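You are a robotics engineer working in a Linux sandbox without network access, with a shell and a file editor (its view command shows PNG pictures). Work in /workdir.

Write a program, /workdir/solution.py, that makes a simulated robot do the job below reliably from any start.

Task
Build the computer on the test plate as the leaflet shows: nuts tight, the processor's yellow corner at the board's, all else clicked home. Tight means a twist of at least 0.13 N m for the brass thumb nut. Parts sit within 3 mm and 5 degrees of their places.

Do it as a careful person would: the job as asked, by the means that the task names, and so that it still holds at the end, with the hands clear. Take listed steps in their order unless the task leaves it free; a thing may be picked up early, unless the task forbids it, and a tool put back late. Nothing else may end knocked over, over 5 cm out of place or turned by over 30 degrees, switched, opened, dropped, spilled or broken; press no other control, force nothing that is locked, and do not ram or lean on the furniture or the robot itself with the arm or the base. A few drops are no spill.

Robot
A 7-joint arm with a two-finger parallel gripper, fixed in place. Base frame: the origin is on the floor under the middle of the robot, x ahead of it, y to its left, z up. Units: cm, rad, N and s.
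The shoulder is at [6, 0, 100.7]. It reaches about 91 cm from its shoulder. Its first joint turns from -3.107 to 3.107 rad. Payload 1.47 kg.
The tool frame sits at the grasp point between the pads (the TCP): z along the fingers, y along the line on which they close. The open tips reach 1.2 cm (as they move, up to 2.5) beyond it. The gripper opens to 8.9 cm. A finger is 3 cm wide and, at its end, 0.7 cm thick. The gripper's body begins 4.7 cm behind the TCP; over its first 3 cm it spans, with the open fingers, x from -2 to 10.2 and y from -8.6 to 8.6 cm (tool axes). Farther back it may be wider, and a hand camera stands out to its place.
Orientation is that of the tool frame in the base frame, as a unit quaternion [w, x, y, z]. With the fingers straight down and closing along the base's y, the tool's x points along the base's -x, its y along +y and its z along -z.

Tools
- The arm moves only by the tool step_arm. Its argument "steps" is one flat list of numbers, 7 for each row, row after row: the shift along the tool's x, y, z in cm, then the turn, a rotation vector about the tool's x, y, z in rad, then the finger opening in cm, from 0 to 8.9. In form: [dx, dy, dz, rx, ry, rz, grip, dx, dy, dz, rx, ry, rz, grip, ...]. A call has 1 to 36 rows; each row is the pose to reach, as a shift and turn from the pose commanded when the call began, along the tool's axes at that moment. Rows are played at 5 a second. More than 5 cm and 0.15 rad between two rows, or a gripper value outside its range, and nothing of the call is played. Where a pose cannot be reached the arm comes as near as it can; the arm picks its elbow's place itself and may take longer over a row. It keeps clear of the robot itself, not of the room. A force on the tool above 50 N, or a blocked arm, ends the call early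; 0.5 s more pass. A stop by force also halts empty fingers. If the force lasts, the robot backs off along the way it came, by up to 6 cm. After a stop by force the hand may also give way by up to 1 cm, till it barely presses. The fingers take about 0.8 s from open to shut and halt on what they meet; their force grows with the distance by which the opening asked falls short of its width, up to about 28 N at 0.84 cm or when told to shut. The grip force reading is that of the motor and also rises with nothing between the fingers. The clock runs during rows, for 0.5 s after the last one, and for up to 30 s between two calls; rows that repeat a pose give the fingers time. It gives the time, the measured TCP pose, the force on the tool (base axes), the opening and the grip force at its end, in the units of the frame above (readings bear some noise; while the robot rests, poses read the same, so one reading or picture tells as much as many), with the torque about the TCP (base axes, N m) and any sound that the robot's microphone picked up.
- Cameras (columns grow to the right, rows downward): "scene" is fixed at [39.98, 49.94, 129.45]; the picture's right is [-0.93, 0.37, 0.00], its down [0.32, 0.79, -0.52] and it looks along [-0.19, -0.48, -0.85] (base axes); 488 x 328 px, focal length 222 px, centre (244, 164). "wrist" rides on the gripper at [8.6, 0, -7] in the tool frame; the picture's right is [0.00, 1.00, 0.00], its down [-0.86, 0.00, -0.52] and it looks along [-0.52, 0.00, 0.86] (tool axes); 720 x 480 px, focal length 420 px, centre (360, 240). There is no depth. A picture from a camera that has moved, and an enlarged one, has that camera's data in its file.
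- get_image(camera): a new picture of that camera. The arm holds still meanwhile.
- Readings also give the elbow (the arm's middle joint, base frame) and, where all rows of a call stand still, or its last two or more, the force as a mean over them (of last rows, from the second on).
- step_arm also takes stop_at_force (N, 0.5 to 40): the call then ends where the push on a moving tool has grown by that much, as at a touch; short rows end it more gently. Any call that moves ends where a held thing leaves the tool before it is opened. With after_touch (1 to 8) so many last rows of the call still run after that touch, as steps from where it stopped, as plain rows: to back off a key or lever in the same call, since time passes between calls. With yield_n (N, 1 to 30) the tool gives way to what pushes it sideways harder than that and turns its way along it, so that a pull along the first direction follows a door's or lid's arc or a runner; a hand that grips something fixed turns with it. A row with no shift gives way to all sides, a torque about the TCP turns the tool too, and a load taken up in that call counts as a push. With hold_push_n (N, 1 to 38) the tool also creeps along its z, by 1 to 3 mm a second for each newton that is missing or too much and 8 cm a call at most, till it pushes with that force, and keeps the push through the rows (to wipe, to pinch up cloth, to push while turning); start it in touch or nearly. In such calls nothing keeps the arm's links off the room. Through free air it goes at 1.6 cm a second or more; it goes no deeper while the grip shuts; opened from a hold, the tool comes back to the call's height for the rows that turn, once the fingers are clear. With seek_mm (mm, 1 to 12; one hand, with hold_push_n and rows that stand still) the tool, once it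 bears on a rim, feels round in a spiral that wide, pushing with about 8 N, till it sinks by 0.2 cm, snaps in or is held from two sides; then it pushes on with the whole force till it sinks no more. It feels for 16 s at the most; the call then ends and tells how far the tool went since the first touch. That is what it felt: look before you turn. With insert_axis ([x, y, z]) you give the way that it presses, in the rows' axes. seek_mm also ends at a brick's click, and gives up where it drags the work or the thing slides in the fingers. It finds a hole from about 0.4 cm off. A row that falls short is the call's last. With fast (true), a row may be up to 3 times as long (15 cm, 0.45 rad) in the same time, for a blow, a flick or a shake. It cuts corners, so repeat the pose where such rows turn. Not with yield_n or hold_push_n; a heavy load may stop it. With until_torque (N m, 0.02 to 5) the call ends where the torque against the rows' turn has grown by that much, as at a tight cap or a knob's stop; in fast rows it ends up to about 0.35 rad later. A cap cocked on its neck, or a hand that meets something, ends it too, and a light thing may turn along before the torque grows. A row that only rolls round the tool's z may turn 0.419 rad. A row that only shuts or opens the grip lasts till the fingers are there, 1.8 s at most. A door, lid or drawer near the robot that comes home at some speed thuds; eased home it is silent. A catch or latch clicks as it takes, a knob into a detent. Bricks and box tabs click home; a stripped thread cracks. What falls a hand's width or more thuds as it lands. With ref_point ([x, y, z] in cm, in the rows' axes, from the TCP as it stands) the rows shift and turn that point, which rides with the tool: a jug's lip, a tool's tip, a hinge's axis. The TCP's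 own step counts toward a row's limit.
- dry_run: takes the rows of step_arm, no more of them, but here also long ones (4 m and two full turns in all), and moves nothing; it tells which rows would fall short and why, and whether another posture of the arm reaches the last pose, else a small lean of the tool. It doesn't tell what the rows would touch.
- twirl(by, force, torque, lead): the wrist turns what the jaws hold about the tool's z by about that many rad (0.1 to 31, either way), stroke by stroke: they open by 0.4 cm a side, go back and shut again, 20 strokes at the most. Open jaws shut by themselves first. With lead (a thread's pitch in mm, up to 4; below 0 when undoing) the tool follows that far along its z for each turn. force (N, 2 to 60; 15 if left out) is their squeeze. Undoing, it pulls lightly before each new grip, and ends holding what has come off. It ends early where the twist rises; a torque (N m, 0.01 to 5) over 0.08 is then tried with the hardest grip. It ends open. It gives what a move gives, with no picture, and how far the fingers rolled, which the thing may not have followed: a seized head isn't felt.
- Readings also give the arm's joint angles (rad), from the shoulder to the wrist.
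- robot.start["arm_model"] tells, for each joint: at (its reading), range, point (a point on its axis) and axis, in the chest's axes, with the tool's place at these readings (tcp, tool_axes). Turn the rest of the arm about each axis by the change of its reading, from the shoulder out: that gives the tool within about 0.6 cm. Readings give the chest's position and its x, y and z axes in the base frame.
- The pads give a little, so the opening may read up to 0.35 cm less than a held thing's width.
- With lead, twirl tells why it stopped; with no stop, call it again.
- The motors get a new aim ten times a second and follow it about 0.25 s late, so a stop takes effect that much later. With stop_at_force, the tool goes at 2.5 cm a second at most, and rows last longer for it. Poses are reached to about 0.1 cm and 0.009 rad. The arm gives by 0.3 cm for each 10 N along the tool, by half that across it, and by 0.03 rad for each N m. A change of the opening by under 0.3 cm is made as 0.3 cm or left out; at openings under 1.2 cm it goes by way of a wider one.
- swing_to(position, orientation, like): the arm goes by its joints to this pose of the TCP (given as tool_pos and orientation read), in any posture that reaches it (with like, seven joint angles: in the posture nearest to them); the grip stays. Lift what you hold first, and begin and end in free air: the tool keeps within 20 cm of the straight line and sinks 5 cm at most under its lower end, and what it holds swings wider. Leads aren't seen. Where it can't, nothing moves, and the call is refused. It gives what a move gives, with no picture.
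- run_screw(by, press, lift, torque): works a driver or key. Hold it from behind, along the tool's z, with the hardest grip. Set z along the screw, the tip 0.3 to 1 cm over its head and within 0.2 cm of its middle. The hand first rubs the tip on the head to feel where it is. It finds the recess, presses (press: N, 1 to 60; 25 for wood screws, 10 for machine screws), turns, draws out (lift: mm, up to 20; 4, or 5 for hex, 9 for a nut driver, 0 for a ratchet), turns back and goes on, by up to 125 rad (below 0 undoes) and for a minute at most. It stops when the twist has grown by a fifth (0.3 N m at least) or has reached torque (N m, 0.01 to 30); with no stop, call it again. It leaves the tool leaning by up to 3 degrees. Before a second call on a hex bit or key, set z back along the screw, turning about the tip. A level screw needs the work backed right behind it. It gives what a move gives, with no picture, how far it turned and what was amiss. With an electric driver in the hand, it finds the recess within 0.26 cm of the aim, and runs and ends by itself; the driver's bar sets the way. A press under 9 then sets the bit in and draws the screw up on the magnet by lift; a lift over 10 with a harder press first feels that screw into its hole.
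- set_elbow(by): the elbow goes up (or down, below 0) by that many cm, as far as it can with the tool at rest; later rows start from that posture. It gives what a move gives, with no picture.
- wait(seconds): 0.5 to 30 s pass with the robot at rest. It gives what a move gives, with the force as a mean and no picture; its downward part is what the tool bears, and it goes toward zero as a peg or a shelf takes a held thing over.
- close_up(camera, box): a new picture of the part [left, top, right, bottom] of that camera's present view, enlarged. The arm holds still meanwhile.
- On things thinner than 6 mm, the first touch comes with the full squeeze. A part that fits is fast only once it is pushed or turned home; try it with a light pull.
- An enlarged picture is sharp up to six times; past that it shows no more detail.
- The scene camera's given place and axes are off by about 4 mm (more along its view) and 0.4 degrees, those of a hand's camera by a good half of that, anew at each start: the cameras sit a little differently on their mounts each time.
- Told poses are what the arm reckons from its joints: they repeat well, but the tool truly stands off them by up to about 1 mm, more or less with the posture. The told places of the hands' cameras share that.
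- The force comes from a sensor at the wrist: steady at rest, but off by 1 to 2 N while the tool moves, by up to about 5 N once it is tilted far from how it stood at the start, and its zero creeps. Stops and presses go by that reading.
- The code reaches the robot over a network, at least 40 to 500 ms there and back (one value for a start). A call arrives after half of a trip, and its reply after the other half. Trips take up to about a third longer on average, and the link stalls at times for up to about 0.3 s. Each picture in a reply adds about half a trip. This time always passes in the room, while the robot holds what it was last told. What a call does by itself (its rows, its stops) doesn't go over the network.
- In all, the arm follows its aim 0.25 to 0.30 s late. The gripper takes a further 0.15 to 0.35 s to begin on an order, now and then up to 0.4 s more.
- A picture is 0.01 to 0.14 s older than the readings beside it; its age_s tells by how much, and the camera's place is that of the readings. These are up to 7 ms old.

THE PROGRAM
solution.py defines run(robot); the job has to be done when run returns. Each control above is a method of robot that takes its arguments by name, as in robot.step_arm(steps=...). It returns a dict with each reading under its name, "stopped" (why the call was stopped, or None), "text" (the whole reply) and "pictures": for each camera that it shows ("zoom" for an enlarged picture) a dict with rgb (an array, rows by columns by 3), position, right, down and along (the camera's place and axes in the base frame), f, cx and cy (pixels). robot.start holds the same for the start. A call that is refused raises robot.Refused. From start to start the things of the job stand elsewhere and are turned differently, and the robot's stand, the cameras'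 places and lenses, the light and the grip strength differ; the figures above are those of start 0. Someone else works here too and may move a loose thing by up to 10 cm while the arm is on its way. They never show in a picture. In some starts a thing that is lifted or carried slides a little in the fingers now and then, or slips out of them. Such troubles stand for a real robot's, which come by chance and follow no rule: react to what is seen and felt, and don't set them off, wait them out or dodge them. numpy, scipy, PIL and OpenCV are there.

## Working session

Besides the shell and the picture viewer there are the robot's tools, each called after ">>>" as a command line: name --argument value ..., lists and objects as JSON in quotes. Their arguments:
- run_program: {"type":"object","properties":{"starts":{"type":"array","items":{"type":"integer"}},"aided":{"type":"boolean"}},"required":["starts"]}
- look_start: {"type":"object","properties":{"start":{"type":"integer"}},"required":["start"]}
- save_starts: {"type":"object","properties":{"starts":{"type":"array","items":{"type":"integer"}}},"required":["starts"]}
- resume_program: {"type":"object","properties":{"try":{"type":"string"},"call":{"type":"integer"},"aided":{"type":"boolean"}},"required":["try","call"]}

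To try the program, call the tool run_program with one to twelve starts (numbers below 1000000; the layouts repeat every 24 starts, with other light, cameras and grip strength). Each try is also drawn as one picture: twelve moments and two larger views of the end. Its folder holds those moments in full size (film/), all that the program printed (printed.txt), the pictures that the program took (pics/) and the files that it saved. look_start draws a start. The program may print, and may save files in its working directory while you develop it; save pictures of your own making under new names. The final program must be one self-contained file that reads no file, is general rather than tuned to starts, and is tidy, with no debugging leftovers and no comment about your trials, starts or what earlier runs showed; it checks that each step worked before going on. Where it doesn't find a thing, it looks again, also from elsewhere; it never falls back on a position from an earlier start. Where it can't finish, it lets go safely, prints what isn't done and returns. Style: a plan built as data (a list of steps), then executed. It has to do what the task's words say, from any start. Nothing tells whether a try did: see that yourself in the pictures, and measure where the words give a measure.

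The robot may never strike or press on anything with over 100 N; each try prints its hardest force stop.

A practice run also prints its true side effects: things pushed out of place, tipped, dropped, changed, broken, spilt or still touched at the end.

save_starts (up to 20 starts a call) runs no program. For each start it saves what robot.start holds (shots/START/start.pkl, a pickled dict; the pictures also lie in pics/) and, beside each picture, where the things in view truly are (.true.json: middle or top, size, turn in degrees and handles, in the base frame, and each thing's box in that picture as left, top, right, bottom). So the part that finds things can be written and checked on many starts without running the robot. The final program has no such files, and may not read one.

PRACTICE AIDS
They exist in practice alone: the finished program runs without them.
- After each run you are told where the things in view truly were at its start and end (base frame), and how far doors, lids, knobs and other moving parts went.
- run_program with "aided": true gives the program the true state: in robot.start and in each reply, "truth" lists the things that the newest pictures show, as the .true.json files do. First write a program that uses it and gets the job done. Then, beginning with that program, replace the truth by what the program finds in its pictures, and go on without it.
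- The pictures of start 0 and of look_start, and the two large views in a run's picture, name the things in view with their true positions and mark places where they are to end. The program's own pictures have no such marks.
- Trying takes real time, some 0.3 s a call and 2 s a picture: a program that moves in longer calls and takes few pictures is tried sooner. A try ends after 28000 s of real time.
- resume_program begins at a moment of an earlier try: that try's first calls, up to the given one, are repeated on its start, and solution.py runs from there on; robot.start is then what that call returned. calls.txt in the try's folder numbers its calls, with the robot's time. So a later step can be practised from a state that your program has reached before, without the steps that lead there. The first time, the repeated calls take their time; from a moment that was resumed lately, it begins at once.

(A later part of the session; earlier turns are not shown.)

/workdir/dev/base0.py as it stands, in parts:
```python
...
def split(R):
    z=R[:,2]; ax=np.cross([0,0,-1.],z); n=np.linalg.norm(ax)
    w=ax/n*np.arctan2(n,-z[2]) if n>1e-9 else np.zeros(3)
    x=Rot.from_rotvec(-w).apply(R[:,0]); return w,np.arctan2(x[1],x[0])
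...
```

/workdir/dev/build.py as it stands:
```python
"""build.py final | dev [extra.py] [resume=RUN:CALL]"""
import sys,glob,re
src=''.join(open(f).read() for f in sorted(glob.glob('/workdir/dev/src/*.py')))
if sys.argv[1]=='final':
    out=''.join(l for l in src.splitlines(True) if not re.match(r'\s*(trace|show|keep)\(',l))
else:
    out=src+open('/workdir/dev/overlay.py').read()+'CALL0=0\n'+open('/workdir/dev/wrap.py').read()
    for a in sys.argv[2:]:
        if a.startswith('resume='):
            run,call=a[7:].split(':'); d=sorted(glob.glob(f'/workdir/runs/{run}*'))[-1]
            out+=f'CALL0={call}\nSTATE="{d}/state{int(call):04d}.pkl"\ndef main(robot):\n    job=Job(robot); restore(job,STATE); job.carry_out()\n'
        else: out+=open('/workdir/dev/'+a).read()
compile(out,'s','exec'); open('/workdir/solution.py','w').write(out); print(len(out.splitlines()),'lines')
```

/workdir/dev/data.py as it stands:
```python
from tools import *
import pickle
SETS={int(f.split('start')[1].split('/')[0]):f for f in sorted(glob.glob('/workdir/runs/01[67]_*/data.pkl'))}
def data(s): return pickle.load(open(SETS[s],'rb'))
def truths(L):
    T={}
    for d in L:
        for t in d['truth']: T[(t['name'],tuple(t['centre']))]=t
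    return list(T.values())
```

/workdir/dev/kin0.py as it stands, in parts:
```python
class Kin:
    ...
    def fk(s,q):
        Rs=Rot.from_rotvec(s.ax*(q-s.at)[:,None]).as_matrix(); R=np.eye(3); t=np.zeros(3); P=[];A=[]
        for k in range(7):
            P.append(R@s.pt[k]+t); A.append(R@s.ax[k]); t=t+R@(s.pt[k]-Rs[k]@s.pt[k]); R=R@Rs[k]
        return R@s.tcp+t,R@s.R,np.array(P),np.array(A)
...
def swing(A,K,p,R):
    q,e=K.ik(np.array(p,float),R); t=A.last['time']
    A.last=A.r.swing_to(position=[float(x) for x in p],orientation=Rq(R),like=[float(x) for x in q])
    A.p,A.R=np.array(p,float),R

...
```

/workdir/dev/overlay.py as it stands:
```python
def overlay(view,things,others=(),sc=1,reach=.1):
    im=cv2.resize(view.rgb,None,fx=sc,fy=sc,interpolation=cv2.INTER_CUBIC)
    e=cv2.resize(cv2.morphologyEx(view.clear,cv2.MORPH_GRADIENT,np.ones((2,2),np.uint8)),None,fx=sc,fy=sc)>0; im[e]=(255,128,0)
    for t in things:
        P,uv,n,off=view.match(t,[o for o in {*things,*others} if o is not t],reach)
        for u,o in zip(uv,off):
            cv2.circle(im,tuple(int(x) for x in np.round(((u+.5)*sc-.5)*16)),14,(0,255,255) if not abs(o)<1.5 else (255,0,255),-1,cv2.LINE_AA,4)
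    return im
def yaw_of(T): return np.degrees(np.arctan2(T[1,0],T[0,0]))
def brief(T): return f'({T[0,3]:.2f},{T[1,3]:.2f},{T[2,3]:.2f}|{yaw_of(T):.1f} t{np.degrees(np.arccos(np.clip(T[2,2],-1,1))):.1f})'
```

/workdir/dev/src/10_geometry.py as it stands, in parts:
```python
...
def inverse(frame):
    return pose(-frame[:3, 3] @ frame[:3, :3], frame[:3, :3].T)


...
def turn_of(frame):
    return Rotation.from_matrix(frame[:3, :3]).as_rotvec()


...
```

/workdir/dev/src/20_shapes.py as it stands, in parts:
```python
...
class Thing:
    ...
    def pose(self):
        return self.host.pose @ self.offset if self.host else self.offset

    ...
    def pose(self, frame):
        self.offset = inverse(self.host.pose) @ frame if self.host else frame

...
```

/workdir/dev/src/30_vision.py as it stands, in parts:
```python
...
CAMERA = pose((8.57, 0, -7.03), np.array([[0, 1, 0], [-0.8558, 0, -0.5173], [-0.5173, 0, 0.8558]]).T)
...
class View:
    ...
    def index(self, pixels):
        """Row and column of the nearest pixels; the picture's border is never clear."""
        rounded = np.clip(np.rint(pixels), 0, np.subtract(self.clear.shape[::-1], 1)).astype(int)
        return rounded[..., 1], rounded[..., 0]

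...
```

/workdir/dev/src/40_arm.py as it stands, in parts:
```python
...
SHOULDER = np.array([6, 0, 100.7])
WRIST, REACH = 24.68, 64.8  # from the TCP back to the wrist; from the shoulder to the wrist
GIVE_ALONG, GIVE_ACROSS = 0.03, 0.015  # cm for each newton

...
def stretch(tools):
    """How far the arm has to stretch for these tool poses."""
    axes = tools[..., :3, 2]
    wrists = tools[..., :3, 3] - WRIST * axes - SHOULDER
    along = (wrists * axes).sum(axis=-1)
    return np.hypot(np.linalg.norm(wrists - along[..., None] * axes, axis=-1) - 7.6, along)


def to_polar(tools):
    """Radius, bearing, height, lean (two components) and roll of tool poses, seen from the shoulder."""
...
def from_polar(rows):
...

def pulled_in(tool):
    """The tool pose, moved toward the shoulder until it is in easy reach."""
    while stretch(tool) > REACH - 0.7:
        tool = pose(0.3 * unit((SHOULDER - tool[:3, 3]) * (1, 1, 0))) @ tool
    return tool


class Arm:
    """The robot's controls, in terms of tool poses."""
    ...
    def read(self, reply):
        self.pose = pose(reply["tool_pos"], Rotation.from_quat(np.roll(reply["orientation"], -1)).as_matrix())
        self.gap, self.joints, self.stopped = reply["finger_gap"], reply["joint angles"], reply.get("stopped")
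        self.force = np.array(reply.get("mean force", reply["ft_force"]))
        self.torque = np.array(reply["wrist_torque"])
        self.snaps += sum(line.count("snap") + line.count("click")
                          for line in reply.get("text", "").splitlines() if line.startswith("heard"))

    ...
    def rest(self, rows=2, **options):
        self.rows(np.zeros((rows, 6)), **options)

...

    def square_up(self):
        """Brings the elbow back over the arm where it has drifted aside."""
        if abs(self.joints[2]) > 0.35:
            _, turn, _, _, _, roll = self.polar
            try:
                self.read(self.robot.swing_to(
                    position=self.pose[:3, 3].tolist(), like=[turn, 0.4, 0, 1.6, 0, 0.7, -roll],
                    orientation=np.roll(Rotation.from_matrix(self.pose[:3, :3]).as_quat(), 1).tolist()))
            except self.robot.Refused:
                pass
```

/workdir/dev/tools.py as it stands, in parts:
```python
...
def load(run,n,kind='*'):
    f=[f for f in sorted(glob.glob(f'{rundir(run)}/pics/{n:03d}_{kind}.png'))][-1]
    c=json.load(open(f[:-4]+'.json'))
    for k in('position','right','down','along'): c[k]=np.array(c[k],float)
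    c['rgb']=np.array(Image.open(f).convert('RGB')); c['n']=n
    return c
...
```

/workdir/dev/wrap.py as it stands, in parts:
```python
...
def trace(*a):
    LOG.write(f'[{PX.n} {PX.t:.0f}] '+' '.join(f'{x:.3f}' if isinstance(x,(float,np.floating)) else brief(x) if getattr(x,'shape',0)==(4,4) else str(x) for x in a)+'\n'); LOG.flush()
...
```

```bash
cd /workdir/runs; awk '{ $3=$3; print }' 019_start5/mycalls.txt | sed -E 's/F=.*g=[^ ]* //' | cut -c1-170 | sed -n '1,75p'
```

```text
1 4.6 step_arm n=20 {} p=[27.19, 33.94, 118.06] q=[ 0.57 -0.8 0.29 2.36 0.41 0.88 -0.31] []
2 5.4 step_arm n=1 {} p=[27.2, 33.95, 118.05] q=[ 0.57 -0.8 0.29 2.35 0.41 0.88 -0.31] []
4 7.6 step_arm n=7 {} p=[39.27, 22.44, 118.04] q=[ 0.31 -0.78 0.19 2.37 0.27 0.84 -0.21] []
5 8.4 step_arm n=1 {} p=[39.26, 22.48, 118.05] q=[ 0.31 -0.78 0.19 2.37 0.27 0.84 -0.21] []
7 10.6 step_arm n=7 {} p=[45.4, 6.91, 118.06] q=[ 0.04 -0.77 0.09 2.38 0.13 0.82 -0.1 ] []
8 11.4 step_arm n=1 {} p=[45.38, 6.95, 118.07] q=[ 0.04 -0.77 0.09 2.38 0.13 0.82 -0.1 ] []
10 13.5 step_arm n=7 {} p=[44.86, -9.77, 118.17] q=[-0.23 -0.75 -0.01 2.37 -0.01 0.83 0.01] []
11 14.3 step_arm n=1 {} p=[44.88, -9.72, 118.17] q=[-0.23 -0.76 -0.01 2.37 -0.02 0.82 0.01] []
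13 16.5 step_arm n=7 {} p=[37.48, -24.66, 118.18] q=[-0.45 -0.77 -0.14 2.37 -0.21 0.84 0.16] []
14 17.2 step_arm n=1 {} p=[37.5, -24.64, 118.13] q=[-0.45 -0.77 -0.14 2.37 -0.21 0.84 0.16] []
16 19.2 step_arm n=6 {} p=[37.44, -18.15, 107.38] q=[-0.35 -0.69 -0.13 2.44 -0.12 1.03 0.1 ] []
17 20.0 step_arm n=1 {} p=[37.46, -18.18, 107.43] q=[-0.35 -0.69 -0.13 2.44 -0.12 1.03 0.1 ] []
19 22.1 step_arm n=7 {} p=[42.05, -4.4, 107.55] q=[-0.12 -0.68 -0. 2.43 -0.01 1.04 0.01] []
20 22.9 step_arm n=1 {} p=[42.04, -4.44, 107.55] q=[-0.12 -0.68 -0. 2.43 -0. 1.04 0.01] []
22 25.2 step_arm n=7 {} p=[40.9, 10.06, 107.51] q=[ 0.12 -0.69 0.12 2.44 0.11 1.04 -0.1 ] []
23 26.0 step_arm n=1 {} p=[40.91, 10.01, 107.5] q=[ 0.12 -0.69 0.12 2.44 0.11 1.04 -0.1 ] []
25 28.1 step_arm n=7 {} p=[34.24, 22.85, 107.49] q=[ 0.35 -0.7 0.25 2.43 0.22 1.06 -0.18] []
26 28.9 step_arm n=1 {} p=[34.25, 22.83, 107.47] q=[ 0.35 -0.7 0.24 2.43 0.22 1.06 -0.18] []
28 38.8 step_arm n=10 {} p=[51.06, 3.24, 106.18] q=[-0.01 -0.48 0.07 2.44 0.08 0.64 -0.07] []
29 39.5 step_arm n=1 {} p=[51.01, 3.25, 106.19] q=[-0.01 -0.48 0.07 2.44 0.08 0.63 -0.07] []
31 56.9 step_arm n=13 {} p=[59.31, 27.39, 80.9] q=[ 0.28 0.62 0.24 1.66 -0.18 0.87 0.2 ] []
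32 58.1 step_arm n=3 {} p=[59.08, 27.38, 79.41] q=[ 0.28 0.65 0.23 1.67 -0.19 0.85 0.21] []
33 59.1 step_arm n=2 {} p=[59.07, 27.37, 79.41] q=[ 0.28 0.65 0.24 1.67 -0.18 0.85 0.19] []
34 60.1 step_arm n=2 {} p=[59.05, 27.36, 79.4] q=[ 0.28 0.64 0.23 1.68 -0.19 0.84 0.2 ] []
35 64.6 step_arm n=20 {'stop_at_force': 2.5} p=[59.07, 27.39, 77.24] q=[ 0.29 0.68 0.23 1.68 -0.2 0.79 0.21] ["stopped in row 20: the force on the tool changed by as much
36 65.6 step_arm n=2 {} p=[59.07, 27.39, 77.23] q=[ 0.29 0.68 0.23 1.68 -0.2 0.79 0.21] []
37 66.6 step_arm n=2 {} p=[59.08, 27.39, 78.27] q=[ 0.28 0.66 0.23 1.68 -0.2 0.81 0.2 ] []
38 71.4 step_arm n=20 {} p=[64.04, 4.74, 87.44] q=[ 0.35 0.67 -0.3 1.38 0.01 1.33 1.95] []
39 73.2 step_arm n=6 {} p=[63.91, -1.75, 89.11] q=[ 0.33 0.73 -0.44 1.25 0.07 1.48 2.43] []
40 74.0 swing_to n=0 {} p=[63.92, -1.71, 89.1] q=[ 0.33 0.73 -0.44 1.25 0.07 1.48 2.43] []
41 74.8 step_arm n=1 {} p=[63.92, -1.71, 89.1] q=[ 0.33 0.73 -0.44 1.25 0.07 1.48 2.43] []
43 77.7 step_arm n=10 {} p=[59.8, -0.17, 95.08] q=[ 0.46 0.26 -0.36 1.81 -0.29 1.11 1.73] []
44 78.6 swing_to n=0 {} p=[59.84, -0.18, 95.09] q=[ 0.35 0.25 -0.24 1.81 -0.33 1.12 1.75] []
45 79.4 step_arm n=1 {} p=[59.84, -0.19, 95.09] q=[ 0.35 0.25 -0.24 1.81 -0.33 1.12 1.75] []
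47 83.1 step_arm n=14 {} p=[53.53, -3.87, 83.94] q=[-0. 0.09 -0.15 2.64 -0.31 -0.14 0.26] []
48 83.9 step_arm n=1 {} p=[53.53, -3.86, 83.94] q=[-0. 0.09 -0.15 2.64 -0.31 -0.14 0.26] []
50 87.8 step_arm n=14 {} p=[59.25, -8.69, 95.03] q=[-1.25 0.48 1.12 1.81 -0.09 1.08 -1.46] []
51 89.5 swing_to n=0 {} p=[59.28, -8.65, 95.03] q=[-0.59 0.27 0.33 1.8 0.3 1.11 -1.73] []
52 90.2 step_arm n=1 {} p=[59.27, -8.67, 94.99] q=[-0.59 0.27 0.33 1.8 0.3 1.11 -1.73] []
54 93.2 step_arm n=10 {} p=[63.38, -7.83, 89.12] q=[-0.49 0.73 0.41 1.26 -0.05 1.47 -2.44] []
55 94.0 swing_to n=0 {} p=[63.35, -7.85, 89.13] q=[-0.49 0.72 0.41 1.27 -0.05 1.47 -2.44] []
56 94.8 step_arm n=1 {} p=[63.35, -7.85, 89.13] q=[-0.49 0.72 0.41 1.27 -0.05 1.47 -2.44] []
58 110.8 step_arm n=18 {} p=[37.88, 10.73, 93.93] q=[-0.21 -0.81 0.55 2.82 0.61 0.76 -0.45] []
59 111.5 swing_to n=0 {} p=[37.93, 10.72, 93.96] q=[-0.22 -0.81 0.56 2.81 0.62 0.77 -0.46] []
60 112.3 step_arm n=1 {} p=[37.93, 10.72, 93.95] q=[-0.22 -0.81 0.56 2.81 0.62 0.77 -0.46] []
62 139.0 step_arm n=8 {} p=[50.22, 22.82, 105.75] q=[-0.35 -0.43 0.74 2.29 0.52 0.67 -0.37] []
63 140.6 swing_to n=0 {} p=[50.2, 22.79, 105.69] q=[ 0.41 -0.31 0.06 2.31 0.05 0.59 -0.03] []
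64 141.4 step_arm n=1 {} p=[50.2, 22.77, 105.73] q=[ 0.41 -0.31 0.06 2.31 0.05 0.59 -0.03] []
66 144.7 step_arm n=11 {} p=[52.33, 49.54, 98.09] q=[ 0.62 0.37 0.22 1.75 -0.15 0.49 0.1 ] []
67 145.5 step_arm n=1 {} p=[52.35, 49.49, 98.11] q=[ 0.62 0.36 0.22 1.75 -0.15 0.49 0.1 ] []
69 148.5 step_arm n=8 {} p=[52.99, 56.23, 81.15] q=[ 0.73 1.06 0.27 0.93 -0.22 1.05 -0.29] []
70 149.7 step_arm n=3 {} p=[52.92, 56.37, 79.61] q=[ 0.73 1.08 0.27 0.93 -0.22 1.02 -0.28] []
71 150.7 step_arm n=2 {} p=[52.95, 56.31, 79.66] q=[ 0.73 1.09 0.28 0.91 -0.21 1.04 -0.29] []
72 151.7 step_arm n=2 {} p=[52.97, 56.32, 79.58] q=[ 0.73 1.08 0.27 0.93 -0.22 1.02 -0.28] []
73 153.5 step_arm n=10 {'stop_at_force': 2.5} p=[52.98, 56.34, 79.22] q=[ 0.73 1.09 0.27 0.93 -0.22 1.01 -0.28] ["stopped in row 7: the force on the tool changed by as mu
74 154.5 step_arm n=2 {} p=[52.98, 56.34, 79.23] q=[ 0.73 1.09 0.27 0.93 -0.22 1.01 -0.28] []
75 155.5 step_arm n=2 {} p=[53.03, 56.38, 80.28] q=[ 0.73 1.08 0.27 0.92 -0.22 1.03 -0.28] []
76 157.0 step_arm n=4 {} p=[49.35, 55.68, 84.07] q=[ 0.72 0.88 0.29 1.17 -0.21 0.99 -0.23] []
77 157.8 step_arm n=1 {} p=[49.36, 55.7, 84.07] q=[ 0.72 0.88 0.29 1.16 -0.21 0.99 -0.23] []
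79 159.5 step_arm n=4 {} p=[49.61, 56.32, 80.27] q=[ 0.73 0.96 0.28 1.14 -0.22 0.94 -0.23] []
80 160.9 step_arm n=4 {'stop_at_force': 4} p=[49.56, 56.29, 79.46] q=[ 0.73 0.97 0.27 1.14 -0.23 0.92 -0.23] []
81 161.9 step_arm n=2 {} p=[49.56, 56.31, 79.23] q=[ 0.73 0.97 0.27 1.14 -0.23 0.92 -0.23] []
82 162.9 step_arm n=2 {} p=[49.59, 56.29, 79.25] q=[ 0.73 0.97 0.28 1.15 -0.22 0.92 -0.23] []
83 163.9 step_arm n=2 {} p=[49.63, 56.32, 79.29] q=[ 0.73 0.97 0.28 1.14 -0.22 0.92 -0.23] []
84 165.5 step_arm n=2 {} p=[49.64, 56.33, 79.35] q=[ 0.73 0.97 0.28 1.14 -0.22 0.92 -0.23] []
85 167.3 step_arm n=6 {'stop_at_force': 12} p=[49.61, 56.33, 80.61] q=[ 0.73 0.95 0.28 1.14 -0.22 0.94 -0.23] []
86 171.6 step_arm n=18 {} p=[53.71, 27.9, 81.93] q=[ 0.12 0.45 0.4 1.97 -0.09 0.68 -0.91] []
87 172.4 step_arm n=1 {} p=[53.72, 27.92, 81.92] q=[ 0.12 0.45 0.4 1.97 -0.09 0.68 -0.91] []
89 173.7 step_arm n=3 {} p=[53.66, 27.87, 80.35] q=[ 0.12 0.48 0.39 1.98 -0.1 0.64 -0.92] []
90 174.7 step_arm n=2 {} p=[53.63, 27.87, 80.35] q=[ 0.13 0.47 0.39 1.99 -0.1 0.64 -0.91] []
91 175.7 step_arm n=2 {} p=[53.69, 27.96, 80.36] q=[ 0.13 0.48 0.39 1.98 -0.1 0.65 -0.91] []
93 176.8 step_arm n=2 {} p=[53.63, 27.91, 79.94] q=[ 0.13 0.48 0.39 1.98 -0.1 0.64 -0.91] []
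94 177.8 step_arm n=2 {} p=[53.59, 27.94, 79.95] q=[ 0.14 0.48 0.38 1.98 -0.11 0.64 -0.9 ] []
95 178.8 step_arm n=2 {} p=[53.63, 27.86, 79.93] q=[ 0.13 0.48 0.39 1.98 -0.1 0.63 -0.91] []
96 179.9 step_arm n=17 {'stop_at_force': 3} p=[53.66, 27.9, 79.81] q=[ 0.13 0.48 0.39 1.98 -0.11 0.63 -0.9 ] ["stopped in row 2: the force on the tool changed by as much 
```

```bash
cd /workdir/runs; awk '$1>=130 && $1<=160' 019_start10/mycalls.txt | cut -c1-250; awk '$1>=200 && $1<=222' 019_start5/mycalls.txt | sed -E 's/F=.*g=[^ ]* //' | cut -c1-170;  awk '$1>=338' 019_start10/mycalls.txt | cut -c1-450
```

```text
130 227.4 step_arm n=9 {} p=[59.98, 20.52, 81.96] F=[0.0, -0.1, -0.1] T=[0.02, -0.01, -0.01] g=1.85/28.0 q=[-2.22 -0.64  2.48  1.74  0.47  0.93 -2.84] []
131 228.2 step_arm n=1 {} p=[59.97, 20.51, 81.99] F=[-0.13, -0.16, -0.16] T=[0.04, -0.04, -0.01] g=1.85/27.9 q=[-2.22 -0.64  2.48  1.74  0.47  0.93 -2.84] []
133 229.7 step_arm n=3 {} p=[60.2, 20.61, 80.5] F=[0.1, -0.1, -0.3] T=[0.04, 0.02, 0.0] g=1.85/28.0 q=[-2.24 -0.67  2.5   1.74  0.5   0.9  -2.86] []
134 230.7 step_arm n=2 {} p=[60.1, 20.6, 80.6] F=[-0.2, -0.1, -0.3] T=[0.03, -0.02, -0.01] g=1.85/28.2 q=[-2.23 -0.67  2.49  1.74  0.49  0.91 -2.85] []
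135 231.7 step_arm n=2 {} p=[60.2, 20.63, 80.59] F=[-0.1, 0.2, -0.1] T=[-0.01, -0.01, 0.0] g=1.85/27.9 q=[-2.24 -0.67  2.5   1.74  0.5   0.9  -2.86] []
137 232.9 step_arm n=2 {} p=[60.2, 20.57, 80.0] F=[-0.3, 0.0, -0.1] T=[0.04, -0.02, 0.0] g=1.85/27.9 q=[-2.25 -0.67  2.52  1.74  0.5   0.89 -2.86] []
138 233.9 step_arm n=2 {} p=[60.25, 20.63, 80.16] F=[-0.1, 0.0, -0.2] T=[0.02, 0.0, 0.0] g=1.85/28.9 q=[-2.25 -0.68  2.51  1.73  0.5   0.9  -2.85] []
139 234.9 step_arm n=2 {} p=[60.19, 20.6, 80.09] F=[0.1, 0.2, 0.0] T=[-0.01, 0.01, -0.01] g=1.85/28.5 q=[-2.24 -0.67  2.51  1.75  0.49  0.89 -2.85] []
140 236.3 step_arm n=15 {'stop_at_force': 3} p=[60.13, 20.62, 79.78] F=[-0.3, -0.3, 0.2] T=[0.08, 0.02, 0.0] g=1.85/27.8 q=[-2.24 -0.68  2.51  1.75  0.5   0.88 -2.86] ["stopped in row 4: the force on the tool changed by as much as was asked; the comm
141 237.3 step_arm n=2 {} p=[60.13, 20.62, 79.78] F=[-0.15, 0.05, 0.3] T=[0.03, -0.01, 0.01] g=1.85/28.1 q=[-2.24 -0.68  2.51  1.75  0.5   0.88 -2.86] []
142 243.6 step_arm n=8 {'hold_push_n': 6, 'seek_mm': 3, 'insert_axis': [0.0039730250404604395, -0.00046812077515999135, 0.9999919979354677]} p=[60.13, 20.62, 79.76] F=[-1.07, 0.14, 5.95] T=[0.03, 0.04, 0.01] g=1.78/27.3 q=[-2.24 -0.68  2.5   1.75  0.
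143 244.7 step_arm n=2 {} p=[60.13, 20.62, 79.76] F=[0.07, -0.24, 0.34] T=[-0.01, 0.09, 0.02] g=1.78/27.5 q=[-2.24 -0.68  2.5   1.75  0.5   0.88 -2.86] []
144 247.9 step_arm n=13 {'fast': True, 'until_torque': 0.16} p=[60.1, 20.74, 79.73] F=[1.4, -1.4, 2.0] T=[0.02, 0.01, 0.01] g=1.78/27.7 q=[-1.84 -1.15  1.84  1.69  1.18  1.27  1.79] []
145 249.5 step_arm n=2 {} p=[60.04, 20.75, 79.61] F=[0.52, -0.67, 0.81] T=[-0.02, -0.03, -0.01] g=2.87/0.1 q=[-1.85 -1.15  1.84  1.68  1.17  1.28  1.8 ] []
146 252.7 step_arm n=13 {'fast': True} p=[60.1, 20.66, 79.59] F=[0.1, 0.0, -0.1] T=[0.02, 0.01, -0.03] g=2.87/0.0 q=[-2.24 -0.68  2.5   1.75  0.52  0.88 -2.88] []
147 253.7 step_arm n=2 {} p=[60.17, 20.52, 79.71] F=[0.0, -0.2, 0.2] T=[0.04, 0.01, -0.01] g=2.87/0.1 q=[-2.23 -0.68  2.49  1.75  0.51  0.88 -2.86] []
148 254.7 step_arm n=2 {} p=[60.09, 20.62, 79.74] F=[0.2, 0.0, 0.1] T=[0.02, 0.04, -0.01] g=2.87/0.1 q=[-2.23 -0.68  2.49  1.75  0.51  0.88 -2.87] []
149 255.7 step_arm n=2 {} p=[60.09, 20.62, 79.74] F=[0.2, 0.0, 0.2] T=[0.02, 0.03, -0.01] g=2.87/0.0 q=[-2.23 -0.68  2.49  1.75  0.51  0.88 -2.87] []
150 257.3 step_arm n=2 {} p=[60.17, 20.62, 79.7] F=[0.33, -0.64, 0.51] T=[0.0, 0.02, -0.01] g=1.85/27.8 q=[-2.23 -0.69  2.49  1.74  0.51  0.89 -2.86] []
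151 260.5 step_arm n=13 {'fast': True, 'until_torque': 0.16} p=[60.1, 20.78, 79.68] F=[4.2, -0.8, 0.9] T=[0.02, 0.07, 0.01] g=1.85/28.0 q=[-1.84 -1.16  1.83  1.69  1.18  1.27  1.8 ] []
152 262.3 step_arm n=2 {} p=[60.1, 20.77, 79.68] F=[0.24, -0.2, 0.31] T=[0.02, -0.02, -0.01] g=2.87/0.0 q=[-1.84 -1.16  1.83  1.69  1.18  1.27  1.81] []
153 265.5 step_arm n=13 {'fast': True} p=[60.12, 20.54, 79.57] F=[-0.3, -0.2, 0.2] T=[0.04, -0.05, -0.01] g=2.87/0.0 q=[-2.2  -0.71  2.46  1.73  0.53  0.91 -2.88] []
154 266.5 step_arm n=2 {} p=[60.04, 20.64, 79.69] F=[0.0, -0.1, 0.3] T=[0.03, 0.0, -0.01] g=2.87/0.1 q=[-2.2  -0.7   2.46  1.74  0.54  0.9  -2.88] []
155 267.5 step_arm n=2 {} p=[60.17, 20.61, 79.58] F=[-0.3, -0.1, 0.0] T=[0.01, -0.05, -0.01] g=2.87/0.0 q=[-2.2  -0.7   2.46  1.75  0.55  0.88 -2.88] []
156 268.5 step_arm n=2 {} p=[60.15, 20.61, 79.69] F=[-0.1, 0.0, 0.1] T=[0.02, -0.01, -0.01] g=2.87/0.0 q=[-2.21 -0.7   2.46  1.74  0.54  0.9  -2.88] []
157 269.9 step_arm n=2 {} p=[60.15, 20.64, 79.7] F=[0.0, 0.03, 0.31] T=[0.04, -0.01, -0.01] g=1.78/28.0 q=[-2.2  -0.7   2.46  1.74  0.54  0.9  -2.88] []
158 273.1 step_arm n=13 {'fast': True, 'until_torque': 0.16} p=[60.04, 20.67, 79.64] F=[2.6, -1.1, 0.1] T=[0.07, -0.03, 0.0] g=1.78/28.1 q=[-1.84 -1.17  1.83  1.69  1.19  1.28  1.79] []
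159 274.5 step_arm n=2 {} p=[59.97, 20.77, 79.65] F=[0.54, -0.75, -0.18] T=[0.09, -0.01, -0.01] g=2.87/0.1 q=[-1.84 -1.17  1.83  1.69  1.19  1.28  1.79] []
160 278.0 step_arm n=13 {'fast': True} p=[60.15, 20.69, 79.67] F=[-0.2, -0.4, 0.2] T=[0.07, -0.04, -0.01] g=2.87/0.1 q=[-2.19 -0.71  2.45  1.73  0.55  0.91 -2.88] []
200 343.4 step_arm n=2 {} p=[66.41, 16.87, 79.43] q=[-2.3  -0.91  2.35  1.47  0.7   1.06 -2.79] []
201 345.0 step_arm n=5 {} p=[66.41, 16.93, 81.42] q=[-2.29 -0.89  2.33  1.46  0.68  1.09 -2.78] []
202 346.5 step_arm n=4 {} p=[66.4, 16.84, 85.4] q=[-2.28 -0.83  2.29  1.44  0.65  1.17 -2.76] []
203 347.3 step_arm n=1 {} p=[66.41, 16.84, 85.37] q=[-2.28 -0.83  2.29  1.44  0.65  1.17 -2.76] []
205 352.3 step_arm n=18 {} p=[36.01, 25.83, 85.61] q=[-0.36 -0.49  1.19  2.7   1.03  0.47 -0.74] []
206 355.6 swing_to n=0 {} p=[36.01, 25.82, 85.6] q=[ 1.68 -0.41 -1.09  2.72 -0.89  0.39  0.64] []
207 356.4 step_arm n=1 {} p=[36.02, 25.83, 85.63] q=[ 1.68 -0.41 -1.09  2.72 -0.89  0.39  0.64] []
209 359.5 step_arm n=5 {} p=[40.21, 29.53, 80.59] q=[ 2.66 -0.34 -2.02  2.45 -0.71  0.41  0.44] []
210 360.6 step_arm n=3 {} p=[40.22, 29.51, 79.09] q=[ 2.74 -0.37 -2.12  2.45 -0.79  0.39  0.5 ] []
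211 362.4 step_arm n=10 {'stop_at_force': 2.5} p=[40.23, 29.48, 78.78] q=[ 2.75 -0.38 -2.13  2.44 -0.81  0.38  0.51] ["stopped in row 6: the force on the tool changed by 
212 363.4 step_arm n=2 {} p=[40.23, 29.48, 78.78] q=[ 2.75 -0.38 -2.13  2.44 -0.81  0.38  0.51] []
213 364.4 step_arm n=2 {} p=[40.22, 29.46, 79.78] q=[ 2.7  -0.36 -2.07  2.45 -0.76  0.4   0.47] []
214 365.6 step_arm n=3 {} p=[38.58, 27.97, 82.19] q=[ 2.35 -0.26 -1.71  2.54 -0.57  0.41  0.34] []
215 366.4 step_arm n=1 {} p=[38.61, 28.0, 82.21] q=[ 2.36 -0.26 -1.71  2.54 -0.58  0.41  0.34] []
217 368.1 step_arm n=4 {} p=[39.44, 28.68, 79.33] q=[ 2.63 -0.37 -2.02  2.48 -0.75  0.38  0.32] []
218 369.1 step_arm n=2 {} p=[39.34, 28.58, 79.21] q=[ 2.63 -0.37 -2.03  2.49 -0.76  0.38  0.32] []
219 370.0 step_arm n=2 {} p=[39.44, 28.65, 79.32] q=[ 2.63 -0.37 -2.03  2.49 -0.76  0.37  0.32] []
220 371.0 step_arm n=2 {} p=[39.47, 28.65, 79.22] q=[ 2.63 -0.38 -2.03  2.48 -0.75  0.38  0.31] []
221 373.0 step_arm n=7 {'stop_at_force': 4} p=[39.36, 28.64, 77.76] q=[ 2.71 -0.41 -2.13  2.48 -0.83  0.35  0.38] []
222 374.0 step_arm n=2 {} p=[39.35, 28.66, 77.54] q=[ 2.73 -0.41 -2.15  2.48 -0.85  0.35  0.39] []
338 556.7 step_arm n=2 {} p=[43.22, 19.96, 80.74] F=[-0.1, -0.1, 0.0] T=[0.04, -0.01, 0.0] g=1.78/28.0 q=[ 2.24 -0.7  -1.78  2.32 -0.73  0.88 -1.41] []
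339 558.2 step_arm n=16 {'stop_at_force': 3} p=[43.24, 19.98, 80.46] F=[1.2, 0.3, -2.4] T=[0.05, 0.04, 0.0] g=1.78/27.9 q=[ 2.25 -0.7  -1.79  2.32 -0.74  0.87 -1.41] ["stopped in row 5: the force on the tool changed by as much as was asked; the commanded pose now lies on the row's line, as far along as the tool got"]
340 559.2 step_arm n=2 {} p=[43.25, 19.97, 80.54] F=[0.4, -0.14, -0.63] T=[0.04, 0.04, 0.0] g=1.78/27.7 q=[ 2.24 -0.7  -1.79  2.31 -0.74  0.87 -1.41] []
341 564.2 step_arm n=8 {'hold_push_n': 6, 'seek_mm': 3, 'insert_axis': [-0.15141265976628243, 0.003014420443687507, 0.9884660437930521]} p=[43.14, 19.95, 80.48] F=[-0.68, -0.58, 5.43] T=[0.09, 0.0, -0.02] g=1.78/28.1 q=[ 2.23 -0.69 -1.78  2.34 -0.76  0.84 -1.4 ] ['the tool went since the first touch: [-0.14, -0.06, 0.02]', 'stopped in row 8: it sank and bears again, or is held from two sides; the commanded pose is now the measured one']
342 565.2 step_arm n=2 {} p=[43.14, 19.95, 80.48] F=[0.46, -0.2, 0.39] T=[0.03, 0.0, -0.01] g=1.78/27.9 q=[ 2.23 -0.69 -1.78  2.34 -0.76  0.84 -1.4 ] []
343 570.1 step_arm n=20 {} p=[43.9, 23.93, 93.93] F=[-0.1, -0.4, 0.4] T=[0.04, 0.03, 0.01] g=1.78/27.6 q=[ 1.46 -0.44 -0.93  2.55 -0.64  0.51  0.04] []
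344 571.9 step_arm n=6 {} p=[44.08, 25.19, 97.25] F=[-0.1, -0.6, 0.4] T=[0.05, 0.05, 0.04] g=1.78/28.3 q=[ 1.28 -0.45 -0.72  2.57 -0.66  0.43  0.48] []
345 574.4 swing_to n=0 {} p=[44.08, 25.22, 97.25] F=[0.0, -0.6, 0.2] T=[0.05, 0.05, 0.04] g=1.78/27.9 q=[-0.21 -0.48  0.81  2.56  0.76  0.47 -0.56] []
346 575.2 step_arm n=1 {} p=[44.08, 25.23, 97.28] F=[-0.21, -0.61, 0.39] T=[0.03, 0.03, 0.02] g=1.78/27.6 q=[-0.21 -0.48  0.81  2.56  0.76  0.47 -0.56] []
```

```bash
cd /workdir; grep -h -E "told|feel|mount" runs/019_start5/log.txt runs/019_start0/log.txt | cut -c1-120; cat dev/kin0.py | head -50; cat dev/lib.py; python3 - <<'E'
import pickle,glob,sys
sys.path.insert(0,'dev')
from lib import *
np.set_printoptions(precision=3,suppress=True,linewidth=200)
for f in sorted(glob.glob('shots/*/start.pkl'))[:14]:
    s=pickle.load(open(f,'rb')); p=s['pictures']['wrist']
    T=pose(s["tool_pos"], Rotation.from_quat(np.roll(s["orientation"], -1)).as_matrix())
    C=pose(p['position'],np.array([p['right'],p['down'],p['along']]).T)
    M=inverse(T)@C
    print(f[6:10],s['tool_pos'],M[:3,3],turn_of(inverse(CAMERA)@M)*1000,p['f'],s['chest position'],s['chest axes'][0])
print(s.keys()); print(s['arm_model']); print(p['position'],p['right'])
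E
```

```text
[37 67] feel -0.157
[57 95] mount [-0.02  0.24  0.02] [ 6.18 -1.72 -0.25] level 73.852
[75 156] feel 0.107
[88 172] told [ 0.07 -0.06 -0.01] [1.3  1.19 0.24]
[92 176] told [ 0.07 -0.03 -0.03] [-0.62  1.15  0.46]
[116 208] feel 0.166
[133 232] told [ 0.05 -0.    0.03] [-0.52  0.82  0.07]
[137 235] told [ 0.09 -0.01 -0.01] [-1.34  0.66  0.81]
[213 364] feel 0.176
[37 73] feel -0.132
[56 104] mount [-0.09 -0.05 -0.13] [-1.46 -2.72 -0.11] level 73.868
[73 165] feel 0.119
[87 185] told [-0.01  0.05 -0.  ] [ 0.56  0.36 -1.8 ]
[91 190] told [-0.03  0.07 -0.01] [ 0.51  0.95 -2.04]
[114 229] feel 0.171
[131 253] told [0.01 0.06 0.  ] [ 0.12 -0.39 -0.53]
[135 258] told [-0.03  0.05 -0.01] [ 2.12 -1.26 -1.22]
[274 550] feel 0.196
[290 573] told [-0.02  0.05 -0.01] [ 1.07  0.53 -2.01]
[294 577] told [-0.01  0.07  0.01] [ 1.2  -0.16 -1.8 ]
class Kin:
    def __init__(s,start):
        m=start['arm_model']; s.at=np.array(m['at']); s.lim=np.array(m['range']); s.pt=np.array(m['point'])+[0,0,100.7]
        s.ax=np.array(m['axis']); s.ax/=np.linalg.norm(s.ax,axis=1,keepdims=True); s.tcp=np.array(m['tcp'])+[0,0,100.7]; s.R=np.array(m['tool_axes']).T
    def fk(s,q):
        Rs=Rot.from_rotvec(s.ax*(q-s.at)[:,None]).as_matrix(); R=np.eye(3); t=np.zeros(3); P=[];A=[]
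        for k in range(7):
            P.append(R@s.pt[k]+t); A.append(R@s.ax[k]); t=t+R@(s.pt[k]-Rs[k]@s.pt[k]); R=R@Rs[k]
        return R@s.tcp+t,R@s.R,np.array(P),np.array(A)
    def ik(s,p,R):
        a=az(p-24.7*R[:,2]); w,psi=split(R)
        q=np.array([a,.4,0,1.6,0,.6,np.clip(wrap(a-psi),-2.9,2.9)]); W=np.array([0,0,1,0,1,0,0.])
        for it in range(60):
            x,Rx_,P,A=s.fk(q); e=np.r_[(p-x)/20,Rot.from_matrix(R@Rx_.T).as_rotvec()]
            J=np.r_[np.cross(A,x-P).T/20,A.T]
            d=np.linalg.solve(J.T@J*1e4+np.diag(W+.3),J.T@e*1e4-W*q)
            q=np.clip(q+d*min(1,.4/abs(d).max()),s.lim[:,0]+.03,s.lim[:,1]-.03)
            if abs(d).max()<2e-3: break
        return q,np.linalg.norm(e)
def swing(A,K,p,R):
    q,e=K.ik(np.array(p,float),R); t=A.last['time']
    A.last=A.r.swing_to(position=[float(x) for x in p],orientation=Rq(R),like=[float(x) for x in q])
    A.p,A.R=np.array(p,float),R

def view(A,K,target,dist,psi,th,zooms=(),size=8):
    R=hand(psi,th); p=np.array(target)-R@np.array([-0.517,0,0.856])*dist-R@np.array([8.6,0,-7])
    swing(A,K,p,R); c=A.r.get_image(camera='wrist')['pictures']['wrist']
    for z in zooms: A.zoom(c,z,size)
"""loads src/*.py into one namespace for offline tests"""
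import glob,sys,time
from data import *
for f in sorted(glob.glob('/workdir/dev/src/*.py')): exec(compile(open(f).read(),f,'exec'))
def trace(*a,**k): pass
def show(*a,**k): pass
exec(open('/workdir/dev/overlay.py').read())
0/st [29.7, 44.07, 105.09] [ 8.59   0.063 -7.03 ] [ 0.36   1.263 -1.534] 420.1 [-0.02, 0.01, 100.7] [1.0, -0.0004, 0.0]
1/st [30.64, 39.72, 101.69] [ 8.57   0.034 -7.02 ] [-0.445  1.228 -0.607] 420.1 [-0.02, 0.0, 100.7] [1.0, -0.0004, 0.0]
10/s [38.36, -7.84, 108.46] [ 8.64 -0.04 -7.04] [ 1.749 -1.075  1.326] 420.1 [-0.01, 0.0, 100.69] [1.0, -0.0004, 0.0]
1000 [44.45, 12.96, 100.2] [ 8.53  -0.051 -7.07 ] [-0.     0.633 -0.41 ] 420.1 [0.01, 0.01, 100.7] [1.0, -0.0004, 0.0]
1001 [36.78, 35.47, 104.19] [ 8.5    0.033 -7.03 ] [-0.181 -0.944 -0.802] 420.1 [-0.01, 0.01, 100.69] [1.0, -0.0004, 0.0]
1002 [32.93, 39.92, 99.49] [ 8.56  -0.077 -7.04 ] [ 2.023 -0.243 -1.74 ] 420.1 [-0.01, -0.01, 100.7] [1.0, -0.0004, 0.0]
1003 [46.3, -0.03, 97.91] [ 8.462  0.026 -7.014] [-0.037  2.578 -1.93 ] 420.1 [0.0, 0.01, 100.69] [1.0, -0.0004, 0.0]
1004 [38.86, 4.7, 107.93] [ 8.53  0.02 -7.02] [-1.526  1.311 -0.276] 420.1 [0.01, -0.01, 100.71] [1.0, 0.0, 0.0]
1005 [22.51, 30.83, 101.0] [ 8.494  0.054 -7.033] [-1.639  0.3   -0.526] 420.1 [-0.0, 0.01, 100.69] [1.0, -0.0004, 0.0]
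1006 [45.2, -0.72, 105.57] [ 8.544  0.057 -7.013] [ 0.332 -0.632 -0.379] 420.1 [-0.0, 0.0, 100.71] [1.0, -0.0004, 0.0]
1007 [33.04, 32.46, 99.6] [ 8.57   0.093 -7.04 ] [ 0.137 -0.49  -0.311] 420.1 [-0.01, 0.02, 100.71] [1.0, -0.0004, 0.0]
1008 [29.52, 39.52, 99.53] [ 8.54 -0.06 -7.06] [ 0.583 -1.067  0.758] 420.1 [-0.01, -0.0, 100.68] [1.0, -0.0004, 0.0]
1009 [30.58, 39.74, 100.91] [ 8.49  -0.007 -7.04 ] [ 3.636  0.751 -0.708] 420.1 [-0.01, -0.0, 100.7] [1.0, -0.0004, 0.0]
1010 [47.99, 21.45, 102.59] [ 8.47   0.026 -7.04 ] [ 0.136 -0.124 -0.798] 420.1 [-0.02, -0.01, 100.71] [1.0, -0.0004, 0.0]
dict_keys(['stopped', 'text', 'time', 'tool_pos', 'orientation', 'ft_force', 'wrist_torque', 'finger_gap', 'grasp_force', 'joint angles', 'elbow', 'chest position', 'chest axes', 'pictures', 'arm_model'])
{'at': [0.46583, -0.02251, 0.00681, 1.89665, 0.0007, 1.26816, -2.66634], 'range': [[-3.05433, 3.05433], [-2.02458, 2.05949], [-3.05433, 3.05433], [-0.05236, 3.15905], [-3.05433, 3.05433], [-1.65806, 3.10669], [-3.05433, 3.05433]], 'point': [[6.0, 0.0, 0.0], [6.0, 0.0, 0.0], [5.41, -0.3, 29.29], [10.09, 2.09, 29.41], [41.25, 18.03, 26.58], [41.25, 18.03, 26.58], [48.01, 21.49, 16.87]], 'axis': [[0.0, 0.0, 1.0], [-0.4492, 0.8934, 0.0], [-0.02, -0.0101, 0.9997], [-0.4552, 0.8904, -0.0002], [0.8498, 0.4344, -0.2987], [-0.455, 0.8905, 0.0005], [-0.0008, 0.0001, -1.0]], 'slides': [False, False, False, False, False, False, False], 'tcp': [48.0, 21.49, 1.89], 'tool_axes': [[-1.0, 0.0029, 0.0008], [0.0029, 1.0, 0.0001], [-0.0008, 0.0001, -1.0]]}
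[ 39.52  21.51 109.63] [ 0.003  1.    -0.001]
```

```bash
cd /workdir/dev; grep -E "see refit" ../runs/019_start0/log.txt | cut -c1-140 | head -8; python3 - <<'E'
from lib import *
import pickle
from scipy.spatial.transform import Rotation as Rot
exec(open('kin0.py').read().split('def swing')[0])
np.set_printoptions(precision=2,suppress=True,linewidth=200)
s=pickle.load(open('/workdir/shots/10/start.pkl','rb')); K=Kin(s)
def posture(tool):
    radius,turn,height,lean_x,lean_y,roll=to_polar(tool)
    wrist=tool[:3,3]-WRIST*tool[:3,2]-SHOULDER
    heading=np.arctan2(wrist[1],wrist[0]); tilt=-lean_y
    out,up=np.hypot(*wrist[:2])-7.6*np.cos(tilt),wrist[2]-7.6*np.sin(tilt)
    span=np.hypot(out,up); U,F=29.77,35.96
    shoulder=np.arctan2(out,up)-np.arccos((span**2+U**2-F**2)/(2*span*U))-0.177
    elbow=np.arccos((span**2-U**2-F**2)/(2*U*F))+0.394
    return np.array([heading,shoulder,0,elbow,0,np.pi-shoulder-elbow-tilt,heading-turn-roll])
for row in [(40,.3,80,0,0,0),(70,.8,80,0,0,2),(45,.5,95,0,-.55,0),(80,.5,80,0,-.6,0.3),(55,.5,80,0.2,-.1,1.5),(30,0,118,0,-.71,0)]:
    T=from_polar([row])[0]; q=posture(T); x,R,_,_=K.fk(q); print(q,x-T[:3,3],turn_of(pose(axes=R.T@T[:3,:3])))
for a,b in [((35,0,86,0,0,0),(68,0,86,0,0,0)),((35,0,94,0,0,0),(66,0,94,0,0,0)),((35,0,86,0,-.55,0),(68,0,86,0,0,0)),((35,0,86,0,0,0),(78,0,86,0,-.6,0)),((35,0,86,0,0.4,0),(78,0,86,0,-.6,0)),((40,0,86,0,-.6,0),(55,0,86,0,0.4,0))]:
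    qa,qb=[posture(from_polar([r])[0]) for r in (a,b)]
    print(a,b,np.array([K.fk(qa+(qb-qa)*t)[0][2] for t in np.linspace(0,1,7)]))
E
```

```text
[30 46]    see refit  (66.86,2.68,74.79|-93.8 t0.1) 
[59 121]    see refit  (47.16,4.83,73.83|-1.1 t0.1) 
[63 148]    see refit test plate (64.47,27.73,73.87|-90.4 t0.0)  true-est=[-0.07 -0.13  0.18] yaw=-91.0 tilt=0
[66 153]    see refit motherboard (62.54,56.11,76.54|-108.2 t0.0)  true-est=[-0.04 -0.11  0.16] yaw=-108.0 tilt=0
[76 167]    see refit motherboard (62.51,56.10,76.64|-108.1 t0.1)  true-est=[-0.01 -0.09  0.06] yaw=-108.0 tilt=0
[104 212]    see refit motherboard (64.51,27.71,76.15|-90.4 t0.0)  true-est=[-0.01 -0.01  0.05] yaw=-91.0 tilt=0
[104 212]    see refit test plate (64.44,27.68,73.82|-90.3 t0.1)  true-est=[-0.03 -0.07  0.23] yaw=-91.0 tilt=0
[107 217]    see refit first nut (48.67,36.91,73.87|5.3 t0.0)  true-est=[ 0.03 -0.11  0.09] yaw=104.0 tilt=0
[0.3  0.05 0.   2.51 0.   0.58 0.  ] [-0.44 -0.14  0.73] [-0.  0. -0.]
[ 0.8   0.98  0.    1.02  0.    1.13 -2.  ] [-0.55 -0.56  0.37] [ 0. -0. -0.]
[ 0.5  -0.37  0.    2.67  0.    0.28  0.  ] [-0.55 -0.3   0.6 ] [-0.  0. -0.]
[ 0.5   1.    0.    1.24  0.    0.3  -0.3 ] [-0.59 -0.33  0.55] [-0.  0. -0.]
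[ 0.41  0.42  0.    2.02  0.    0.6  -1.59] [ 1.96 -4.71  0.18] [0.01 0.21 0.01]
[ 0.   -1.16  0.    2.53  0.    1.06  0.  ] [-0.84 -0.   -0.15] [-0.  0. -0.]
(35, 0, 86, 0, 0, 0) (68, 0, 86, 0, 0, 0) [86.63 88.66 89.81 90.08 89.53 88.25 86.33]
(35, 0, 94, 0, 0, 0) (66, 0, 94, 0, 0, 0) [94.45 96.71 98.01 98.37 97.81 96.39 94.23]
(35, 0, 86, 0, -0.55, 0) (68, 0, 86, 0, 0, 0) [86.75 89.11 90.45 90.77 90.11 88.58 86.33]
(35, 0, 86, 0, 0, 0) (78, 0, 86, 0, -0.6, 0) [86.63 88.28 89.21 89.44 89.01 88.01 86.52]
(35, 0, 86, 0, 0.4, 0) (78, 0, 86, 0, -0.6, 0) [86.59 85.95 85.57 85.44 85.57 85.94 86.52]
(40, 0, 86, 0, -0.6, 0) (55, 0, 86, 0, 0.4, 0) [86.79 86.28 85.88 85.64 85.61 85.84 86.38]
```

```bash
cd /workdir/dev; python3 - <<'E'
import re
p='src/40_arm.py'; s=open(p).read()
s=s.replace('''WRIST, REACH = 24.68, 64.8  # from the TCP back to the wrist; from the shoulder to the wrist
''','''UPPER_ARM, FOREARM, REACH = 29.77, 35.96, 64.8
WRIST, CRANK = 24.68, 7.6             # from the TCP back along the tool's axis, and from there aside to the wrist
''')
s=s.replace("axis=-1) - 7.6, along)","axis=-1) - CRANK, along)")
s=s.replace('''def pulled_in(tool):''','''def posture(tool):
    """Joint angles close to those that reach a tool pose with the elbow straight over the arm."""
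    _, turn, _, _, lean_y, roll = to_polar(tool)
    x, y, z = tool[:3, 3] - WRIST * tool[:3, 2] - SHOULDER
    out, up = np.hypot(x, y) - CRANK * np.cos(lean_y), z + CRANK * np.sin(lean_y)
    bend = np.arccos(min(1, (out ** 2 + up ** 2 - UPPER_ARM ** 2 - FOREARM ** 2) / (2 * UPPER_ARM * FOREARM)))
    shoulder = np.arctan2(out, up) - np.arctan2(FOREARM * np.sin(bend), UPPER_ARM + FOREARM * np.cos(bend)) - 0.18
    elbow, heading = bend + 0.39, np.arctan2(y, x)
    return [heading, shoulder, 0, elbow, 0, np.pi - shoulder - elbow + lean_y, heading - turn - roll]


def pulled_in(tool):''')
s=s[:s.index('    def square_up')]+'''    def swing(self, tool):
        """Goes to a pose by the joints, which brings the elbow back over the arm; tells whether it could."""
        try:
            self.read(self.robot.swing_to(
                position=tool[:3, 3].tolist(), like=posture(tool),
                orientation=np.roll(Rotation.from_matrix(tool[:3, :3]).as_quat(), 1).tolist()))
        except self.robot.Refused as refusal:
            trace('REFUSED', refusal)
            return False
        return True
'''
open(p,'w').write(s)
E
cat > x2.py <<'E'
def main(robot):
    arm=Arm(robot)
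    rows=[(40,.3,90,0,0,0),(68,.8,88,0,0,2),(45,.5,95,0,-.55,0),(78,.5,88,0,-.6,0.3),(55,.5,88,0.2,-.1,1.5),(39.6,.71,88,0,-.55,0),(33,.2,88,0,0,-2.6),(33,.7,88,0,-.35,0),(50,-.5,88,0,0.5,0),(60,.9,88,0,0,2.7),(48,.3,88,0,0,0.3)]
    for r in rows:
        T=from_polar([r])[0]; t=PX.t; ok=arm.swing(T); trace(r,ok,np.array(arm.joints),np.array(posture(T)),(arm.pose-T)[:3,3],PX.t-t)
    for r in [(48,.3,88,0,0,0.3),(62,.5,88,0,0,1.5)]:
        T=from_polar([r])[0]; arm.swing(T); arm.rest(); P=arm.pose
        def go(shifts,**k):
            out=[]; tot=np.zeros(3)
            for s in shifts:
                arm.rows([np.r_[s,0,0,0]]*2,**k); tot+=s; out.append(arm.pose[:3,3]-P[:3,3]-tot)
            trace(shifts[0],k,'\n',np.array(out).T)
        go([Z*.3,-Z*.3]*6)
        go([X*.02]*8+[-X*.02]*8)
        go([-Z*.1]*8+[Z*.1]*8)
        go([Z*0]*4)
        go([-Z*.5,Z*.5]*4,stop_at_force=5)
E
python3 build.py dev x2.py
```

```text
1550 lines
```

>>> run_program --starts '[10]' --aided true

```text
start 10: the program ran to its end; ended at 153 s after 127 calls; force stops 0; side effects: none; picture: runs/020_start10/film.png
truly, at the start (base frame, cm): test plate middle [51.3, 30.0, 75.5], turned -89.0 degrees; motherboard middle [56.0, 57.6, 78.1], turned -94.0 degrees; processor middle [53.8, -3.9, 76.0], turned -95.0 degrees; brass thumb nut middle [36.3, 35.9, 75.0], turned -144.0 degrees; brass thumb nut middle [33.5, 32.0, 75.0], turned -98.0 degrees; brass thumb nut middle [35.5, 20.1, 75.0], turned -39.0 degrees; brass thumb nut middle [46.9, 11.2, 75.0], turned 87.0 degrees; coin cell middle [59.7, -4.4, 76.0], turned -95.0 degrees; heat sink middle [36.5, 8.9, 75.5], turned 70.0 degrees; processor fan middle [35.6, -7.7, 74.7], turned -21.0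 degrees; red memory module middle [54.0, 7.2, 76.4], turned -95.0 degrees; red memory module middle [58.0, 6.8, 76.4], turned -95.0 degrees; yellow power module middle [45.2, -1.4, 74.6], turned 29.0 degrees; purple licence dongle middle [65.4, -4.9, 76.9], turned -95.0 degrees; blue graphics card middle [66.0, 6.1, 77.7], turned 175.0 degrees; relay middle [37.1, -19.9, 75.1], turned -87.0 degrees
truly, at the end (base frame, cm): test plate middle [51.3, 30.0, 75.5], turned -89.0 degrees; motherboard middle [56.0, 57.6, 78.1], turned -94.0 degrees; processor middle [53.8, -3.9, 76.0], turned -95.0 degrees; brass thumb nut middle [36.3, 35.9, 75.0], turned -144.0 degrees; brass thumb nut middle [33.5, 32.0, 75.0], turned -98.0 degrees; brass thumb nut middle [35.5, 20.1, 75.0], turned -39.0 degrees; brass thumb nut middle [46.9, 11.2, 75.0], turned 87.0 degrees; heat sink middle [36.5, 8.9, 75.5], turned 70.0 degrees; processor fan middle [35.6, -7.7, 74.7], turned -21.0 degrees; red memory module middle [54.0, 7.2, 76.4], turned -95.0 degrees; red memory module middle [58.0, 6.8, 76.4], turned -95.0 degrees; yellow power module middle [45.2, -1.4, 74.6], turned 29.0 degrees; blue graphics card middle [66.0, 6.1, 77.7], turned 175.0 degrees; leaflet middle [84.7, 34.6, 87.3], turned -97.0 degrees; parts holder middle [59.9, 3.4, 75.3], turned -95.0 degrees
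end 152.9
```

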